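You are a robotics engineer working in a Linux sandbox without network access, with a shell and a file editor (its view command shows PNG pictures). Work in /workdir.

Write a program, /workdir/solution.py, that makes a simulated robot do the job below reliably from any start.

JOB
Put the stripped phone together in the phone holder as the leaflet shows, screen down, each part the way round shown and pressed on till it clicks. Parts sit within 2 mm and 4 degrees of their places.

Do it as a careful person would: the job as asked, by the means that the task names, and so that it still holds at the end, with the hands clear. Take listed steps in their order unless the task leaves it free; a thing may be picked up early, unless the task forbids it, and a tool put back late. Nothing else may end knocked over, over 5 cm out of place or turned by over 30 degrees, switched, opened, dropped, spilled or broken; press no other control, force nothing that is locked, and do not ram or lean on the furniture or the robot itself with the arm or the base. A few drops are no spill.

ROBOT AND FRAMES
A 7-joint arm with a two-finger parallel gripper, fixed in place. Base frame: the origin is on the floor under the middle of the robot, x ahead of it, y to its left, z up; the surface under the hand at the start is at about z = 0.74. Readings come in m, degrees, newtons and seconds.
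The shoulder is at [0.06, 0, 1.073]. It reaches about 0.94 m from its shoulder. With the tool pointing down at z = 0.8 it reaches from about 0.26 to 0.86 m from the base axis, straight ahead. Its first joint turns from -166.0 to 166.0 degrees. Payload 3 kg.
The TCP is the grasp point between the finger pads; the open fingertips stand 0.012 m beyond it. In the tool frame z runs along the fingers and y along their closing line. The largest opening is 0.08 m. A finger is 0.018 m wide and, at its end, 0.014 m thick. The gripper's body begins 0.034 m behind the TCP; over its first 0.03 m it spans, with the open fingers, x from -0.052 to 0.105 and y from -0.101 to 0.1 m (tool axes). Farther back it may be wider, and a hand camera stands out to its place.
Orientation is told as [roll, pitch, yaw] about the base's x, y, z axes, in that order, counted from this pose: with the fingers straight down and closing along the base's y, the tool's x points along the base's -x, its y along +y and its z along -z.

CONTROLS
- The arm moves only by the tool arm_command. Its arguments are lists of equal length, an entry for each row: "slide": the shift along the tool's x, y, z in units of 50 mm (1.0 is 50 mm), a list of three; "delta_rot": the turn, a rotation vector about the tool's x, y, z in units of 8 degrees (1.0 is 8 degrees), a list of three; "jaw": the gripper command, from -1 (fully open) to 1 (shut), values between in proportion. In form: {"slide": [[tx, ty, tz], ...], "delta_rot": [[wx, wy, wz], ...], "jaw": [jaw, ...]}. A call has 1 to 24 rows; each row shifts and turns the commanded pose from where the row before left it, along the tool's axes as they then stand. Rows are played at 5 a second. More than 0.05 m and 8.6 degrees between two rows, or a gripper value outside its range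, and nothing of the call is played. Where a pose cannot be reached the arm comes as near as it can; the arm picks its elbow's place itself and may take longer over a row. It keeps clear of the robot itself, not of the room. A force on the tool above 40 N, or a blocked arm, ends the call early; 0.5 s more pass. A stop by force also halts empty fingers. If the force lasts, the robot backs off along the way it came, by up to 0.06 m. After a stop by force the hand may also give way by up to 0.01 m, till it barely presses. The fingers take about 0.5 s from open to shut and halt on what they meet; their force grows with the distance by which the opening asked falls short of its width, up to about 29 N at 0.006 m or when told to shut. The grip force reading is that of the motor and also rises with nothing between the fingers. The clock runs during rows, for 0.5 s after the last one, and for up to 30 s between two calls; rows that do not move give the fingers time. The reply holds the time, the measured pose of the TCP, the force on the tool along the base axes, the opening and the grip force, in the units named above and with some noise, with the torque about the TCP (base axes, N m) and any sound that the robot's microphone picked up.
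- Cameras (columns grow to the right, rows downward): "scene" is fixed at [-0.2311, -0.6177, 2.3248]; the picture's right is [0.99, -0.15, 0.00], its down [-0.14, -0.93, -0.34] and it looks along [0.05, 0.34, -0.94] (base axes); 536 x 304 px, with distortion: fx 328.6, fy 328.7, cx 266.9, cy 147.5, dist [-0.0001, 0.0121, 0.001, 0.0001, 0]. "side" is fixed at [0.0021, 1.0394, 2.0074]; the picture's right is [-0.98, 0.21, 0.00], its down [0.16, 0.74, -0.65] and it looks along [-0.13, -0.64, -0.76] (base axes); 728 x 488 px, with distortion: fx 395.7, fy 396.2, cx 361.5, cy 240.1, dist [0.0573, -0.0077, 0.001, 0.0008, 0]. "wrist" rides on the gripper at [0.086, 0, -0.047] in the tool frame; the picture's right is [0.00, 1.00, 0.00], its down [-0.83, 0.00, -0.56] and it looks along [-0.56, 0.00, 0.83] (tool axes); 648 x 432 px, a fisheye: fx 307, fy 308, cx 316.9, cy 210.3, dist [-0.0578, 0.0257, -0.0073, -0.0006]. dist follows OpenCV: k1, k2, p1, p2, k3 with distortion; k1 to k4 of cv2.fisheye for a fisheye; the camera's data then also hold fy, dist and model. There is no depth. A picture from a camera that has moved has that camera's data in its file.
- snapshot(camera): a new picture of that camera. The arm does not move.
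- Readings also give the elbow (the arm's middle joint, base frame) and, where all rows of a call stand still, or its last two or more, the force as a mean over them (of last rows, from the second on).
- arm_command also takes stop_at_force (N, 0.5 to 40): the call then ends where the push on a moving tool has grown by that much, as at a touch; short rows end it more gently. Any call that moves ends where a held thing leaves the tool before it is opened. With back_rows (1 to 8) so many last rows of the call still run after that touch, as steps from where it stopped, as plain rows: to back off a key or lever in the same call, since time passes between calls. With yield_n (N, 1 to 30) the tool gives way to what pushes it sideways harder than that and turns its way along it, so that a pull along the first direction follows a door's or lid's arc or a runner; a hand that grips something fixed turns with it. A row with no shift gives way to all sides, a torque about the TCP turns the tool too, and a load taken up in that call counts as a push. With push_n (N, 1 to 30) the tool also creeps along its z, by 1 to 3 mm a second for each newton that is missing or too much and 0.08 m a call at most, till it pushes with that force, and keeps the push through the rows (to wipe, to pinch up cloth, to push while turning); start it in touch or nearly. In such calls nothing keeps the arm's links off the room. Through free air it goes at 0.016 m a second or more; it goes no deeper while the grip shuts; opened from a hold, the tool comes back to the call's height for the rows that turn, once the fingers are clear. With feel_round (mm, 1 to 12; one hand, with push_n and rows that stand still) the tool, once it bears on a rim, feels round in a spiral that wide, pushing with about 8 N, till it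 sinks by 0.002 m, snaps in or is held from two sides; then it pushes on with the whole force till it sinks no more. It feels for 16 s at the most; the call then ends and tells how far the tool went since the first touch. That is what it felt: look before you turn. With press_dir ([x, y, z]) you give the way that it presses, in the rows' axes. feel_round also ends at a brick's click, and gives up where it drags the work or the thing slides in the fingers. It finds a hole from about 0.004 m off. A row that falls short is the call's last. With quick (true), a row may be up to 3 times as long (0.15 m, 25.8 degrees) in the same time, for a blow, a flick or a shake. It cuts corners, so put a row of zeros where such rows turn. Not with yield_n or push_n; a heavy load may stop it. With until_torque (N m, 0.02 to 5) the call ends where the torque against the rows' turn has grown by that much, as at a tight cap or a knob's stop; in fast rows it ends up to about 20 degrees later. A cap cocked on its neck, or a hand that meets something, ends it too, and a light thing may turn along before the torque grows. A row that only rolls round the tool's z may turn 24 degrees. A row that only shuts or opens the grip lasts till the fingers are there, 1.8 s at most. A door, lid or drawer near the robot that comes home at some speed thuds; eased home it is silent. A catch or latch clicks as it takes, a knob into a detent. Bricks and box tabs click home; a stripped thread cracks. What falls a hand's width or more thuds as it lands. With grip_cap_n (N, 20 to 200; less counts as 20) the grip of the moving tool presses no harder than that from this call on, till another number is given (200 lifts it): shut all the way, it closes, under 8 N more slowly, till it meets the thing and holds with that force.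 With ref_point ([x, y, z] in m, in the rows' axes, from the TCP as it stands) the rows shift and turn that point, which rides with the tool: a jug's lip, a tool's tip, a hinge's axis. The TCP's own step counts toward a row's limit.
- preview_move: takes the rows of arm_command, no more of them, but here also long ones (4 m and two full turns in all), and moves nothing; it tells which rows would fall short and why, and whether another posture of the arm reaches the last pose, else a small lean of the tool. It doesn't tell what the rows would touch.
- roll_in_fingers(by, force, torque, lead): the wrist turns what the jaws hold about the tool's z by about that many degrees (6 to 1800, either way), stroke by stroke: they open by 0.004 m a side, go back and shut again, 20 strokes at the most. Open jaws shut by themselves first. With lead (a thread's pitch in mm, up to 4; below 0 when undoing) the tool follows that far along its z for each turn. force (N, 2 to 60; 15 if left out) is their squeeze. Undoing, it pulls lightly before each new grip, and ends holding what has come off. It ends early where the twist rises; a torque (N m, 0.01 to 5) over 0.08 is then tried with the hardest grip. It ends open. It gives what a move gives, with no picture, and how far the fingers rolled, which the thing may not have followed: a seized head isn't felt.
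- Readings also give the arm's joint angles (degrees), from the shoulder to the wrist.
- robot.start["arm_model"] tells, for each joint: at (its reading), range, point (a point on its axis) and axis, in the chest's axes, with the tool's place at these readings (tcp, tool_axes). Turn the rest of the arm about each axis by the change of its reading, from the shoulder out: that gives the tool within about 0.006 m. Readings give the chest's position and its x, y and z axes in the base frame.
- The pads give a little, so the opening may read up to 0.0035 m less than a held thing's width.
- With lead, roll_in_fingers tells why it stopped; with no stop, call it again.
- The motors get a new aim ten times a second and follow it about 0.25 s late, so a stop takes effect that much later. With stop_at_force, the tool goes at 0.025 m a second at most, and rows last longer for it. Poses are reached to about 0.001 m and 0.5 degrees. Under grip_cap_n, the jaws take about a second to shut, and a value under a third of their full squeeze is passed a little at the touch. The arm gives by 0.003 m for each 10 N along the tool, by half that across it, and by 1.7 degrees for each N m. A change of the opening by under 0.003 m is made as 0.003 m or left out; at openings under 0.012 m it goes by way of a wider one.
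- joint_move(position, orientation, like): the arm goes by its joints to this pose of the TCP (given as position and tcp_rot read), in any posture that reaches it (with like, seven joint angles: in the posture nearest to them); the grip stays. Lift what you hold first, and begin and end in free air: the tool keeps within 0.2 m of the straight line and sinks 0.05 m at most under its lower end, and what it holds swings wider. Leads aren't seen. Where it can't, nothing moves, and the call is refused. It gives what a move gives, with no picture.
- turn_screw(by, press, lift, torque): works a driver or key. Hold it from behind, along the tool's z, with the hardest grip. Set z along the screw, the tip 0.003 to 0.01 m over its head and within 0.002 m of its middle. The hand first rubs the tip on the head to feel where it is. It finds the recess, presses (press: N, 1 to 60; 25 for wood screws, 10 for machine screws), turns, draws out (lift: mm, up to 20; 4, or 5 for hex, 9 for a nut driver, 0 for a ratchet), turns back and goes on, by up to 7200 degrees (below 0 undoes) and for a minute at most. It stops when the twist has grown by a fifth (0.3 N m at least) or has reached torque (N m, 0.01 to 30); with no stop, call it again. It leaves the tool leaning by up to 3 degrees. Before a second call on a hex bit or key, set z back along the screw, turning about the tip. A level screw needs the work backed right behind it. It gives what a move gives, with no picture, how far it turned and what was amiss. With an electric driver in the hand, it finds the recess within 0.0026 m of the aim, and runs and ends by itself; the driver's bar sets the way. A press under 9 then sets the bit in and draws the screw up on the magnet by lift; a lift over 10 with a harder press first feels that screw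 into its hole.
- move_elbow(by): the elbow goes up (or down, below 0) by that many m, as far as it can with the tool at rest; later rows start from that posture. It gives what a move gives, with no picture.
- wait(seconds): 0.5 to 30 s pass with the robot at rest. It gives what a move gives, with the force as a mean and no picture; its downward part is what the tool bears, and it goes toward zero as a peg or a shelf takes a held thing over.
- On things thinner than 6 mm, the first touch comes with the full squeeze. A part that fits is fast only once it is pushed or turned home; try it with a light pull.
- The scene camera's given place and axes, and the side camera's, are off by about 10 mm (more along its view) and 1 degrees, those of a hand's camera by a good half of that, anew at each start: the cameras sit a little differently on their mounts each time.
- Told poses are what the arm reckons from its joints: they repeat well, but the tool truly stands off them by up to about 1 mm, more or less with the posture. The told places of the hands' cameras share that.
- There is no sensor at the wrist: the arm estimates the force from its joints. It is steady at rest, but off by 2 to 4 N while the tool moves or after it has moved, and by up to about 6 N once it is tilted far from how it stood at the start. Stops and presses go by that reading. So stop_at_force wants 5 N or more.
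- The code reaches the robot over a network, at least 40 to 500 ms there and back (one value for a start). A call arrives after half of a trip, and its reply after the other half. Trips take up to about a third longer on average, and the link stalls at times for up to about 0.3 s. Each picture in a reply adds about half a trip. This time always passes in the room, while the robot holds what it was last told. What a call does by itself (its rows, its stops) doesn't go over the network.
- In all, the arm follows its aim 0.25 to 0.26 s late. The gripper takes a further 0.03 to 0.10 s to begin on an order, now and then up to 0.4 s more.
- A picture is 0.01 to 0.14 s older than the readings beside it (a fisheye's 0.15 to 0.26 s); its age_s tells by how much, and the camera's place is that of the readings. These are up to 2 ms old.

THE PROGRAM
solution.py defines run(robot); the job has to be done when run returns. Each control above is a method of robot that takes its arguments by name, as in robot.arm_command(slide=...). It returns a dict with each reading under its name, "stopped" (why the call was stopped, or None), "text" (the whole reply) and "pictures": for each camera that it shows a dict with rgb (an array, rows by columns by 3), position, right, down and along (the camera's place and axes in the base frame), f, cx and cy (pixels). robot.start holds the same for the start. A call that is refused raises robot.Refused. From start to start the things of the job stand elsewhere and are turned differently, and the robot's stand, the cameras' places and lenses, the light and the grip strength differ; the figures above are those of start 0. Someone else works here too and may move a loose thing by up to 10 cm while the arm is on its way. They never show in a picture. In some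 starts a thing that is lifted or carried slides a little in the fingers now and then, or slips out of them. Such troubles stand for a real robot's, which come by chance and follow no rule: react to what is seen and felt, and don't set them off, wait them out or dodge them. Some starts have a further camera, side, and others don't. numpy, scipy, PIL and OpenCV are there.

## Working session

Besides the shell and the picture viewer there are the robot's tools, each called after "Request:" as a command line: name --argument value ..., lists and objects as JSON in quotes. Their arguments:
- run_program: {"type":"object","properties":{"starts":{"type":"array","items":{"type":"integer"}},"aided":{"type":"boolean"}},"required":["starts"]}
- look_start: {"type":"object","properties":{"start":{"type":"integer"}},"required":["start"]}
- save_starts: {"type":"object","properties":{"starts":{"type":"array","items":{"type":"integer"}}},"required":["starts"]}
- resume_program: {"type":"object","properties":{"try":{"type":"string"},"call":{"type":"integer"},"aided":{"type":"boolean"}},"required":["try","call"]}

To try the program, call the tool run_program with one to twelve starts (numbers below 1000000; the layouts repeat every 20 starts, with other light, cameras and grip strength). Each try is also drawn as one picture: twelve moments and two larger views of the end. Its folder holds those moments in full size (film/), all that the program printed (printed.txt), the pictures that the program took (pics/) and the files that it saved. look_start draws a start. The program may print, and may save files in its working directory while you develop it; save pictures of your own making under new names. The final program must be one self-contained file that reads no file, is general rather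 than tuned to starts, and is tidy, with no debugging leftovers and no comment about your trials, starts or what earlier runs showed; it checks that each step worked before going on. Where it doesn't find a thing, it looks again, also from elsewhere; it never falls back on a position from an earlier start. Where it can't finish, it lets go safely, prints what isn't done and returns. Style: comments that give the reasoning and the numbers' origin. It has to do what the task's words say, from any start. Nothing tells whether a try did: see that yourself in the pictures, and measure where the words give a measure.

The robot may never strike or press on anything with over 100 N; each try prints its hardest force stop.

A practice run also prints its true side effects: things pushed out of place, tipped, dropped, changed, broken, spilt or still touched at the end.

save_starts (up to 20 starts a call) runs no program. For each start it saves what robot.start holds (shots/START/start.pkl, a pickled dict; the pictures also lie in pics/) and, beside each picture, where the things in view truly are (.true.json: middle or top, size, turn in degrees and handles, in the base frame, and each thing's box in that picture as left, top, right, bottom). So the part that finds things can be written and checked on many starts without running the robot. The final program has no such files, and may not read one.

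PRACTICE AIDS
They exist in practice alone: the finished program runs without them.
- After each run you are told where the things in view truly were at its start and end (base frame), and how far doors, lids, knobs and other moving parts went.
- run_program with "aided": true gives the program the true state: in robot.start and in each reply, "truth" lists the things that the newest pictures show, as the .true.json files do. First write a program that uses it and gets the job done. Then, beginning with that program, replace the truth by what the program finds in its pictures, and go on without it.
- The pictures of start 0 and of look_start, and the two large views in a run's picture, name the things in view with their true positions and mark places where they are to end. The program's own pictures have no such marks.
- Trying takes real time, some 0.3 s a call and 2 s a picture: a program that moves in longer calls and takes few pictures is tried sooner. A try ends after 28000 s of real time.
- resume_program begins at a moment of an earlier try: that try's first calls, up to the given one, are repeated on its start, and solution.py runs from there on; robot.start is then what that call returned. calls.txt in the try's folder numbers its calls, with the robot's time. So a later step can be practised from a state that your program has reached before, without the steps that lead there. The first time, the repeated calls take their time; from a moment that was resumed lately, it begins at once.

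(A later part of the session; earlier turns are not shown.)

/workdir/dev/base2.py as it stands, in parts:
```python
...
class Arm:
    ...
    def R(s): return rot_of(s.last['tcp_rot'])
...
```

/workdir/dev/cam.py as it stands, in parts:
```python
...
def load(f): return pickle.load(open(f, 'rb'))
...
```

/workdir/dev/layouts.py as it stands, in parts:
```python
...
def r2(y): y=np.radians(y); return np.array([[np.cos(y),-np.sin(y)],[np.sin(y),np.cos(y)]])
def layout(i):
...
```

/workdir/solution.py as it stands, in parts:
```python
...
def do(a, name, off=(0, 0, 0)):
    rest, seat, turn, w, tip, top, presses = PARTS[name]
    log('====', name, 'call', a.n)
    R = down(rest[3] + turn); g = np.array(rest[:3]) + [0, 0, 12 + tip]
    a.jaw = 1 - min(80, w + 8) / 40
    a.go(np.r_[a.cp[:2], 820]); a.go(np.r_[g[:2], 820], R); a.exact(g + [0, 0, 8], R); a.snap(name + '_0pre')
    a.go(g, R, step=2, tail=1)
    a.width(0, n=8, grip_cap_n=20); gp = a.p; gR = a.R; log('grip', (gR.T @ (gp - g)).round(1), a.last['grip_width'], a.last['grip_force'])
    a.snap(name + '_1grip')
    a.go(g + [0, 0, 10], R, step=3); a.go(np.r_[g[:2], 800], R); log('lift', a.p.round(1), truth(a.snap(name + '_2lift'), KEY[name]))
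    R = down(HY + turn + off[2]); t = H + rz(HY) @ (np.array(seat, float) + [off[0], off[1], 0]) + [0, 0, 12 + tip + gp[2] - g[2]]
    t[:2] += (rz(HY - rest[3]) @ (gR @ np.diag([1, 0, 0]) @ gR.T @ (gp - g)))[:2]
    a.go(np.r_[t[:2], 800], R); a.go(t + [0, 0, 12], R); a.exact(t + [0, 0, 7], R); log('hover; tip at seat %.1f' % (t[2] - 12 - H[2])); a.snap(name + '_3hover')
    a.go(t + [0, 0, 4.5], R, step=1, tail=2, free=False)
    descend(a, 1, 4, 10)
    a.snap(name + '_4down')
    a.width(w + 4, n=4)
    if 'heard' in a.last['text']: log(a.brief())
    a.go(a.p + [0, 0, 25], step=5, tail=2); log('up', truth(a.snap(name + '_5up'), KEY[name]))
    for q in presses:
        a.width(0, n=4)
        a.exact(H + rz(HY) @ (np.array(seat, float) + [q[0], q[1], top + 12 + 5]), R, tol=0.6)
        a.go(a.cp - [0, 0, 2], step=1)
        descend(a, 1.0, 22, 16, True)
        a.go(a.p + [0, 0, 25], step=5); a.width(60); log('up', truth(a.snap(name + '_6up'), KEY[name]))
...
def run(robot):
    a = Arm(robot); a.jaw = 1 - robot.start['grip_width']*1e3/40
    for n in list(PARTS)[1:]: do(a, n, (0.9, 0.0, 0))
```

```bash
cd /workdir; cut -c1-260 runs/010_start0/log.txt
```

```text
==== hp call 0
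grip [-0.2 -0.1 -0.1] 0.0114 18.9
lift [452.3 123.  800.5] []
hover; tip at seat 0.4
    4.4:2N 3.3:2N 2.2:2N 1.8:4N  | xy [-53.2  17.4]
up [([0.595, -0.032, 0.764], -89.0, 0, [0.762, 0.766])]
    6.8:2N 5.7:2N 4.9:2N['heard: snap']  | xy [-53.5  17.2]
up [([0.595, -0.032, 0.763], -89.0, 0, [0.761, 0.765])]
==== ear call 35
grip [-0.4 -0.3 -0.1] 0.0069 23.8
lift [450.8 165.3 800.3] []
hover; tip at seat 0.4
    4.2:-0N 3.4:-0N 2.4:0N 2.1:2N 1.9:5N  | xy [-52.2   0.5]
up [([0.578, -0.032, 0.764], -90.0, 0, [0.762, 0.766])]
    6.6:1N 6.0:1N 4.5:2N['heard: snap']  | xy [-52.5  -0.1]
up [([0.578, -0.032, 0.763], -90.0, 0, [0.761, 0.765])]
==== coin call 67
grip [-0.4  0.2  0.1] 0.01 17.6
lift [449.6 207.3 800.1] []
hover; tip at seat 0.2
    3.3:1N 2.5:0N 2.1:0N 2.0:3N 1.6:6N  | xy [-52.4 -16.2]
up [([0.561, -0.033, 0.764], -87.0, 0, [0.762, 0.766])]
    6.8:1N 5.7:1N 4.3:2N['heard: snap']  | xy [-53.  -17.2]
up [([0.561, -0.032, 0.763], -87.0, 0, [0.761, 0.765])]
==== main call 103
grip [-0.2  0.1 -0.6] 0.0522 18.1
lift [531.8 192.7 800. ] []
hover; tip at seat -0.4
    3.5:2N 2.6:1N 2.1:3N 1.9:6N  | xy [-29.5  -0. ]
up [([0.578, -0.056, 0.764], -90.0, 0, [0.762, 0.765])]
    5.8:1N 5.0:2N 4.7:3N 4.5:6N 4.2:9N 4.1:11N 4.0:14N 4.0:14N 3.3:14N['heard: snap']  | xy [-28.3  -0. ]
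up [([0.578, -0.055, 0.762], -90.0, 0, [0.761, 0.764])]
==== cam call 138
grip [ 0.7 -0.3 -0.3] 0.0099 17.7
lift [453.9  80.5 799.8] []
hover; tip at seat 2.3
    6.3:2N 4.4:3N 3.6:3N 3.5:5N  | xy [-34.6   0.1]
up [([0.578, -0.049, 0.766], -90.0, 0, [0.763, 0.769])]
    9.6:0N 8.6:0N 7.9:2N 6.9:3N['heard: snap']  | xy [-35.6   0.1]
up [([0.578, -0.049, 0.765], -90.0, 0, [0.762, 0.767])]
==== chg call 166
grip [ 0.3 -0.  -0.2] 0.043 17.3
lift [535.1 107.3 799.4] []
hover; tip at seat -0.8
    3.1:1N 2.1:1N 2.0:3N 1.9:6N  | xy [54.4 -0. ]
up [([0.579, -0.138, 0.764], -89.0, 0, [0.762, 0.766])]
    6.5:-0N 5.5:-0N 5.2:2N 5.0:5N 5.0:5N 5.1:7N 4.0:8N['heard: snap']  | xy [53.   0.4]
up [([0.578, -0.138, 0.763], -89.0, 0, [0.761, 0.765])]
==== cov call 221
grip [-0.5 -0.1 -0.3] 0.0556 17.6
lift [624.3 190.4 799.6] []
hover; tip at seat 2.3
    5.7:2N 4.8:2N 3.5:3N 3.2:4N  | xy [-37.6  -0.2]
up [([0.579, -0.048, 0.766], -90.0, 0, [0.764, 0.768])]
    8.0:2N 7.2:2N 7.1:4N 7.0:6N 6.9:9N 6.8:11N 6.7:14N 6.5:16N['heard: snap']  | xy [-37.8   0.9]
up [([0.578, -0.048, 0.765], -90.0, 0, [0.763, 0.767])]
==== spk call 263
grip [0.2 0.4 0.2] 0.0526 19.0
lift [626.3 110.1 799.3] []
hover; tip at seat 1.3
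    5.2:2N 3.9:2N 3.1:2N 2.5:3N 2.5:5N  | xy [54.4  0.2]
up [([0.578, -0.139, 0.765], -89.0, 0, [0.762, 0.768])]
    7.9:2N 7.3:3N 7.3:4N 7.1:6N 7.0:9N 6.9:12N 5.7:12N['heard: snap']  | xy [53.6  0.2]
up [([0.578, -0.139, 0.764], -89.0, 0, [0.761, 0.767])]
==== bat call 309
grip [-0.1 -0.5 -0.4] 0.0524 18.0
lift [ 539.1 -329.3  799.3] []
hover; tip at seat 1.4
    4.6:1N 3.5:1N 3.6:1N 2.7:3N 2.7:3N 2.6:6N  | xy [16.4 -0.1]
up [([0.578, -0.101, 0.764], -90.0, 0, [0.762, 0.767])]
    6.8:1N 6.4:3N 6.4:4N 6.3:6N 6.3:8N 6.2:10N 5.3:11N['heard: snap']  | xy [16.   0.1]
up [([0.578, -0.101, 0.763], -90.0, 0, [0.761, 0.766])]
==== shell call 364
grip [-0.2 -0.1 -0. ] 0.0592 17.3
lift [ 622.  -290.   799.4] []
hover; tip at seat 0.0
    3.9:0N 2.8:1N 1.9:2N 1.9:4N 1.8:7N  | xy [0.6 0.3]
up [([0.578, -0.086, 0.765], -90.0, 0, [0.761, 0.769])]
    9.3:1N 8.6:2N 8.6:3N 8.5:6N 8.4:8N 8.4:11N 8.3:13N 8.2:15N 8.2:18N 8.1:20N 8.1:22N  | xy [0.1 0.2]
up [([0.579, -0.086, 0.765], -90.0, 0, [0.761, 0.769])]
```

```bash
cd /workdir; sed -i 's/(0.9, 0.0, 0))/(-1.7, 0.0, 0))/; s/descend(a, 1.0, 22, 16, True)/descend(a, 1.0, 31, 22, True)/' solution.py; tail -3 solution.py
```

```text
def run(robot):
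    a = Arm(robot); a.jaw = 1 - robot.start['grip_width']*1e3/40
    for n in list(PARTS)[1:]: do(a, n, (-1.7, 0.0, 0))
```

Request:
resume_program --try "008_start0" --call 43 --aided true

```text
start 0: the program ran to its end; ended at 596 s after 463 calls; force stops 0; side effects: none; picture: runs/011_start0/film.png
truly, at the start (base frame, m): phone frame middle [0.456, -0.368, 0.754], turned -65.0 degrees; coin motor middle [0.449, 0.208, 0.753], turned -88.0 degrees; grilled earpiece middle [0.451, 0.166, 0.753], turned -88.0 degrees; headphone module middle [0.452, 0.124, 0.753], turned -88.0 degrees; phone main board middle [0.532, 0.193, 0.753], turned -88.0 degrees; square camera middle [0.454, 0.082, 0.754], turned -88.0 degrees; narrow charging board middle [0.535, 0.108, 0.753], turned -88.0 degrees; inner cover middle [0.624, 0.191, 0.753], turned -88.0 degrees; long loudspeaker middle [0.627, 0.111, 0.754], turned -88.0 degrees; flat battery middle [0.539, -0.329, 0.754], turned -65.0 degrees; phone back shell middle [0.622, -0.29, 0.755], turned -65.0 degrees; large parts rest middle [0.539, -0.329, 0.749], turned -65.0 degrees; phone leaflet middle [0.849, -0.094, 0.873], turned -93.0 degrees; small parts rest middle [0.543, 0.148, 0.748], turned -88.0 degrees
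truly, at the end (base frame, m): phone frame middle [0.578, -0.085, 0.76], turned -90.0 degrees; phone main board middle [0.578, -0.055, 0.762], turned -90.0 degrees; square camera middle [0.578, -0.049, 0.765], turned -91.0 degrees; narrow charging board middle [0.578, -0.137, 0.763], turned -91.0 degrees; inner cover middle [0.578, -0.047, 0.765], turned -90.0 degrees; long loudspeaker middle [0.578, -0.138, 0.764], turned -90.0 degrees; flat battery middle [0.578, -0.1, 0.763], turned -90.0 degrees; phone back shell middle [0.578, -0.085, 0.764], turned -90.0 degrees; small parts rest middle [0.543, 0.148, 0.748], turned -88.0 degrees; large parts rest middle [0.539, -0.329, 0.749], turned -65.0 degrees; phone leaflet middle [0.849, -0.094, 0.873], turned -93.0 degrees; small plug middle [0.553, 0.285, 0.744], turned -90.0 degrees; worn thumb stick middle [0.648, -0.495, 0.753], turned -90.0 degrees; blue phone middle [0.696, 0.33, 0.769], turned -90.0 degrees; charging lead middle [0.454, 0.335, 0.742]
```

```bash
cd /workdir; cut -c1-260 runs/011_start0/log.txt | grep -v -e ^lift -e ^hover
```

```text
==== hp call 0
grip [-0.4  0.3 -0.2] 0.0114 18.9
    4.6:3N 3.8:3N 2.6:3N 2.0:5N  | xy [-55.2  17.4]
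up [([0.595, -0.032, 0.764], -89.0, 0, [0.762, 0.766])]
    7.0:1N 6.1:1N 4.9:1N['heard: snap']  | xy [-53.4  17.3]
up [([0.595, -0.031, 0.763], -89.0, 0, [0.761, 0.765])]
==== ear call 47
grip [ 0.  -0.4 -0.1] 0.0069 23.6
    4.0:2N 3.0:2N 2.2:3N 2.0:5N  | xy [-54.6   0.1]
up [([0.578, -0.032, 0.764], -89.0, 1, [0.762, 0.766])]
    6.4:1N 5.5:1N 4.6:1N['heard: snap']  | xy [-52.9  -0.4]
up [([0.578, -0.033, 0.763], -89.0, 1, [0.761, 0.765])]
==== coin call 86
grip [-0.4  0.1 -0.2] 0.01 16.7
    4.2:1N 3.3:1N 2.5:1N 2.0:0N 1.8:2N 1.6:5N  | xy [-54.7 -16.3]
up [([0.561, -0.032, 0.764], -88.0, 0, [0.762, 0.766])]
    6.8:2N 5.7:3N 4.8:2N['heard: snap']  | xy [-53.  -17.4]
up [([0.561, -0.032, 0.763], -88.0, 0, [0.761, 0.765])]
==== main call 131
grip [-0.1  0.1 -0.5] 0.0522 16.9
    3.6:2N 2.3:1N 1.9:3N 1.9:6N  | xy [-31.5  -0. ]
up [([0.578, -0.055, 0.764], -90.0, 0, [0.762, 0.765])]
    5.7:2N 4.7:2N 4.6:5N 4.3:7N 4.2:9N 4.1:9N 3.8:12N 3.2:14N['heard: snap']  | xy [-28.2  -0. ]
up [([0.578, -0.055, 0.762], -90.0, 0, [0.761, 0.764])]
==== cam call 165
grip [ 0.5 -0.   0.4] 0.0099 17.8
    4.9:1N 4.5:0N 3.5:4N 3.5:4N 3.5:6N  | xy [-37.6   0.7]
up [([0.578, -0.049, 0.766], -91.0, 0, [0.763, 0.769])]
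    9.0:2N 8.2:2N 6.9:2N['heard: snap']  | xy [-35.7   0.5]
up [([0.578, -0.049, 0.765], -91.0, 0, [0.762, 0.767])]
==== chg call 217
grip [ 0.1  0.1 -0.3] 0.043 16.9
    2.8:1N 2.1:1N 2.0:4N 1.9:6N  | xy [51.5  0.4]
up [([0.578, -0.138, 0.764], -91.0, 0, [0.762, 0.766])]
    6.5:2N 5.6:3N 5.3:4N 5.1:7N 4.9:9N 4.0:10N['heard: snap']  | xy [53.1  0.3]
up [([0.578, -0.138, 0.763], -91.0, 0, [0.761, 0.765])]
==== cov call 275
grip [ 0.  -0.1 -0. ] 0.0556 17.8
    5.5:1N 4.5:1N 3.8:1N 3.4:2N 3.3:3N 2.6:6N  | xy [-38.6   0.4]
up [([0.578, -0.047, 0.766], -90.0, 0, [0.764, 0.768])]
    7.7:1N 7.3:3N 7.2:6N 7.2:6N 7.1:9N 7.0:11N 7.0:13N 6.6:15N['heard: snap']  | xy [-37.9   0.7]
up [([0.578, -0.047, 0.765], -90.0, 0, [0.763, 0.767])]
==== spk call 315
grip [ 0.   0.  -0.5] 0.0526 17.6
    5.8:0N 4.7:-0N 3.9:0N 3.0:1N 2.8:3N 2.7:5N  | xy [52.1  0.3]
up [([0.578, -0.138, 0.765], -90.0, 0, [0.762, 0.768])]
    8.0:2N 7.3:2N 7.2:4N 7.0:6N 6.9:9N 6.8:11N 6.8:11N 5.8:14N['heard: snap']  | xy [53.8  0.1]
up [([0.578, -0.138, 0.764], -90.0, 0, [0.761, 0.767])]
==== bat call 361
grip [-0.1  0.2 -0.5] 0.0524 17.2
    5.5:1N 4.3:0N 3.2:1N 2.9:2N 2.8:3N 2.8:6N  | xy [14.7  0.5]
up [([0.578, -0.1, 0.764], -90.0, 0, [0.762, 0.767])]
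    8.0:3N 6.8:3N 6.5:5N 6.4:8N 6.3:10N 5.3:10N['heard: snap']  | xy [16.2 -0.1]
up [([0.578, -0.1, 0.763], -90.0, 0, [0.761, 0.766])]
==== shell call 407
grip [-0.3  0.   0.2] 0.0592 17.6
    3.7:2N 2.8:2N 2.0:2N 1.7:6N  | xy [-0.9  0.2]
up [([0.578, -0.085, 0.765], -90.0, 0, [0.761, 0.769])]
    8.7:1N 8.7:3N 8.6:6N 8.5:8N 8.5:10N 8.5:10N 8.4:13N 8.3:15N 8.3:18N 8.2:20N 8.1:22N 7.4:23N['heard: snap']  | xy [-0.2  0. ]
up [([0.578, -0.085, 0.764], -90.0, 0, [0.76, 0.768])]
```

```bash
cd /workdir; sed -i 's/(-1.7, 0.0, 0))/(1.8, 1.8, 5))/' solution.py; tail -3 solution.py
```

```text
def run(robot):
    a = Arm(robot); a.jaw = 1 - robot.start['grip_width']*1e3/40
    for n in list(PARTS)[1:]: do(a, n, (1.8, 1.8, 5))
```

Request:
resume_program --try "008_start0" --call 43 --aided true

```text
start 0: the program ran to its end; ended at 613 s after 459 calls; force stops 0; side effects: none; picture: runs/012_start0/film.png
truly, at the start (base frame, m): phone frame middle [0.456, -0.368, 0.754], turned -65.0 degrees; coin motor middle [0.449, 0.208, 0.753], turned -88.0 degrees; grilled earpiece middle [0.451, 0.166, 0.753], turned -88.0 degrees; headphone module middle [0.452, 0.124, 0.753], turned -88.0 degrees; phone main board middle [0.532, 0.193, 0.753], turned -88.0 degrees; square camera middle [0.454, 0.082, 0.754], turned -88.0 degrees; narrow charging board middle [0.535, 0.108, 0.753], turned -88.0 degrees; inner cover middle [0.624, 0.191, 0.753], turned -88.0 degrees; long loudspeaker middle [0.627, 0.111, 0.754], turned -88.0 degrees; flat battery middle [0.539, -0.329, 0.754], turned -65.0 degrees; phone back shell middle [0.622, -0.29, 0.755], turned -65.0 degrees; large parts rest middle [0.539, -0.329, 0.749], turned -65.0 degrees; phone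 leaflet middle [0.849, -0.094, 0.873], turned -93.0 degrees; small parts rest middle [0.543, 0.148, 0.748], turned -88.0 degrees
truly, at the end (base frame, m): phone frame middle [0.578, -0.085, 0.76], turned -90.0 degrees; phone main board middle [0.578, -0.055, 0.762], turned -89.0 degrees; square camera middle [0.579, -0.052, 0.766], turned -92.0 degrees; narrow charging board middle [0.578, -0.138, 0.764], turned -88.0 degrees; inner cover middle [0.579, -0.048, 0.766], turned -88.0 degrees; long loudspeaker middle [0.585, -0.172, 0.748], turned -69.0 degrees; flat battery middle [0.582, -0.103, 0.765], turned -87.0 degrees; phone back shell middle [0.581, -0.086, 0.766], turned -87.0 degrees; small parts rest middle [0.543, 0.148, 0.748], turned -88.0 degrees; large parts rest middle [0.539, -0.329, 0.749], turned -65.0 degrees; phone leaflet middle [0.849, -0.094, 0.873], turned -93.0 degrees; small plug middle [0.553, 0.285, 0.744], turned -90.0 degrees; worn thumb stick middle [0.648, -0.495, 0.753], turned -90.0 degrees; blue phone middle [0.696, 0.33, 0.769], turned -90.0 degrees; charging lead middle [0.454, 0.335, 0.742]
```

```bash
cd /workdir; cut -c1-260 runs/012_start0/log.txt | grep -v -e ^lift -e ^hover
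```

```text
==== hp call 0
grip [-0.1 -0.3  0.1] 0.0114 17.7
    4.4:1N 3.5:2N 2.0:2N 1.8:4N 1.7:7N  | xy [-51.8  18.6]
up [([0.597, -0.034, 0.765], -85.0, 1, [0.762, 0.767])]
    6.6:1N 6.2:3N 6.1:4N 6.1:6N 5.9:7N 5.9:10N 5.8:12N 5.7:14N 5.7:16N 5.6:19N 5.8:21N 5.8:23N 5.7:26N 5.7:28N 5.6:30N 5.6:32N  | xy [-53.7  18.4]
up [([0.597, -0.034, 0.764], -85.0, 1, [0.762, 0.767])]
==== ear call 51
grip [0.3 0.1 0.2] 0.0072 21.1
    4.3:1N 3.2:1N 2.3:1N 1.8:3N 1.7:6N  | xy [-51.2   1.5]
up [([0.579, -0.034, 0.764], -85.0, 5, [0.762, 0.767])]
    6.5:-1N 5.7:-1N 5.3:1N 5.1:4N 4.3:3N['heard: snap']  | xy [-53.2   0.2]
up [([0.578, -0.032, 0.763], -93.0, 0, [0.761, 0.765])]
==== coin call 97
grip [ 0.1  0.3 -0.1] 0.01 17.0
    3.7:0N 2.7:2N 2.0:2N 1.8:4N  | xy [-51.1 -15.5]
up [([0.561, -0.033, 0.764], -84.0, 1, [0.762, 0.766])]
    6.6:1N 5.6:1N 4.8:0N['heard: snap']  | xy [-53.1 -16.9]
up [([0.561, -0.033, 0.763], -84.0, 1, [0.761, 0.765])]
==== main call 132
grip [ 0.1 -0.1  0.1] 0.0524 16.8
    2.6:1N 2.4:3N 2.3:6N  | xy [-28.    1.9]
up [([0.578, -0.055, 0.764], -86.0, 1, [0.762, 0.766])]
    6.3:1N 5.3:0N 5.0:3N 4.9:6N 4.8:8N 4.8:10N 4.7:13N 4.7:15N 4.6:18N 4.6:18N 4.5:20N 4.4:23N 4.4:25N 4.3:28N 4.3:30N 4.3:32N  | xy [-27.9   0.5]
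up [([0.578, -0.056, 0.764], -86.0, 1, [0.762, 0.766])]
==== cam call 187
grip [ 0.2 -0.3 -0.1] 0.0099 17.3
    6.4:2N 5.3:2N 5.1:5N  | xy [-34.    1.4]
up [([0.579, -0.051, 0.768], -84.0, 1, [0.765, 0.771])]
    10.0:4N 10.0:4N 9.9:7N 9.9:9N 9.8:12N 9.8:14N 9.7:16N 9.7:19N 9.6:21N 9.6:23N 9.6:25N 9.5:27N 9.5:30N 9.4:32N  | xy [-35.9   0.7]
up [([0.58, -0.052, 0.768], -84.0, 1, [0.765, 0.771])]
==== chg call 240
grip [ 0.  -0.  -0.4] 0.0429 18.7
    2.6:-1N 2.0:1N 1.9:2N 1.8:5N  | xy [54.5  1.9]
up [([0.578, -0.138, 0.764], -84.0, 1, [0.762, 0.767])]
    6.3:1N 6.0:4N 6.0:6N 5.9:8N 5.8:11N 5.7:13N 5.6:16N 5.6:16N 5.5:18N 5.5:19N 5.4:22N 5.3:24N 5.3:27N 5.3:29N 5.2:32N  | xy [53.6  1. ]
up [([0.578, -0.138, 0.764], -85.0, 1, [0.762, 0.767])]
==== cov call 289
grip [ 0.   0.2 -0.2] 0.0556 16.8
    6.4:2N 5.8:5N  | xy [-36.    1.8]
up [([0.58, -0.049, 0.767], -85.0, 4, [0.763, 0.772])]
    9.5:5N 9.4:7N 9.3:9N 9.2:12N 8.4:32N['heard: snap']  | xy [-37.8   0.4]
up [([0.581, -0.049, 0.766], -87.0, 2, [0.764, 0.769])]
==== spk call 320
grip [ 0.1 -0.3 -0.2] 0.0526 18.5
    5.4:2N 4.4:2N 4.2:4N  | xy [55.2  2. ]
up [([0.58, -0.14, 0.766], -87.0, 1, [0.763, 0.769])]
    7.8:2N 7.6:5N 7.6:8N 7.5:10N 7.4:12N 7.4:15N 7.3:17N 7.3:17N 7.3:20N 7.3:22N 7.3:25N 7.2:27N 7.2:30N 7.2:32N  | xy [53.5  0.5]
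up [([0.58, -0.14, 0.765], -87.0, 0, [0.762, 0.769])]
==== bat call 367
grip [ 0.2  0.3 -0.6] 0.0524 16.7
    5.6:4N 5.5:5N  | xy [18.   1.9]
up [([0.581, -0.103, 0.765], -87.0, 2, [0.761, 0.769])]
    7.4:2N 7.1:5N 7.0:6N 7.0:10N 7.0:11N 7.0:14N 6.9:16N 6.9:19N 6.9:21N 6.9:24N 6.9:26N 6.9:28N 6.9:30N 6.9:33N  | xy [16.1  1.1]
up [([0.582, -0.103, 0.765], -87.0, 0, [0.762, 0.768])]
==== shell call 407
grip [-0.2 -0.  -0.5] 0.0591 17.1
    6.5:6N  | xy [1.2 1.3]
up [([0.58, -0.086, 0.766], -87.0, 1, [0.761, 0.771])]
    9.7:3N 9.6:5N 9.6:7N 9.3:10N 9.3:10N 9.2:12N 9.2:14N 9.1:16N 9.1:19N 9.1:21N 9.0:24N 9.0:26N 8.9:29N 8.9:31N 8.8:33N  | xy [0.3 1.2]
up [([0.581, -0.086, 0.766], -87.0, 1, [0.761, 0.771])]
```

```bash
cd /workdir; python - <<'E'
import sys; sys.path.insert(0,'dev')
from layouts import *
for i in range(20):
    L,T=layout(i)
    if 'phone leaflet' not in T: print(i,'no leaflet'); continue
    lf=T['phone leaflet']; c=np.array(lf['centre'][:2])*1e3; R=r2(lf['yaw'])
    s=''
    for n in ('inner cover','long loudspeaker','phone back shell'):
        if n not in L: continue
        p=np.array(L[n][:2]); Rp=r2(L[n][2]); best=1e9
        for x in np.linspace(-52,105,30):
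            for y in np.linspace(-101,101,30):
                q=R.T@(p+Rp@[x,y]-c); foot=-96.5+(797-740)*0.7
                d=np.hypot(max(abs(q[0])-210,0),max(foot-q[1],0)) if (abs(q[0])>210 or q[1]<foot) else -min(210-abs(q[0]),q[1]-foot)
                best=min(best,d)
        s+=' %s %4.0f at %s'%(n[-5:],best,(R.T@(p-c)+[0,96.5]).round())
    print(i,lf['yaw'],s)
E
```

```text
0 -93.0  cover   73 at [-273. -143.] eaker   66 at [-193. -136.] shell   39 at [ 208. -120.]
1 no leaflet
2 no leaflet
3 no leaflet
4 no leaflet
5 no leaflet
6 no leaflet
7 no leaflet
8 no leaflet
9 no leaflet
10 no leaflet
11 no leaflet
12 no leaflet
13 no leaflet
14 no leaflet
15 no leaflet
16 no leaflet
17 no leaflet
18 no leaflet
19 no leaflet
```

```bash
cd /workdir; python - <<'E'
import json
for i in (1,2,13):
  for c in ('wrist','scene','side'):
    try: d=json.load(open(f'shots/{i}/pics/000_{c}.true.json'))
    except Exception as e: print(e); continue
    print(i,c,[ (t['name'],t.get('centre'),t.get('yaw')) for t in d['things'] if 'leaf' in t['name'] or 'rest' in t['name'] or 'holder' in t['name']], list(d.keys()))
E
```

```text
1 wrist [] ['time_s', 'things']
1 scene [] ['time_s', 'things']
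1 side [] ['time_s', 'things']
2 wrist [('large parts rest', [0.587, 0.183, 0.749], -65.0)] ['time_s', 'things']
2 scene [('large parts rest', [0.587, 0.183, 0.749], -65.0)] ['time_s', 'things']
2 side [('large parts rest', [0.587, 0.183, 0.749], -65.0)] ['time_s', 'things']
13 wrist [('large parts rest', [0.579, 0.383, 0.749], -68.0), ('small parts rest', [0.291, 0.722, 0.748], -48.0)] ['time_s', 'things']
13 scene [('large parts rest', [0.579, 0.383, 0.749], -68.0), ('small parts rest', [0.291, 0.722, 0.748], -48.0)] ['time_s', 'things']
13 side [('large parts rest', [0.579, 0.383, 0.749], -68.0), ('small parts rest', [0.291, 0.722, 0.748], -48.0)] ['time_s', 'things']
```

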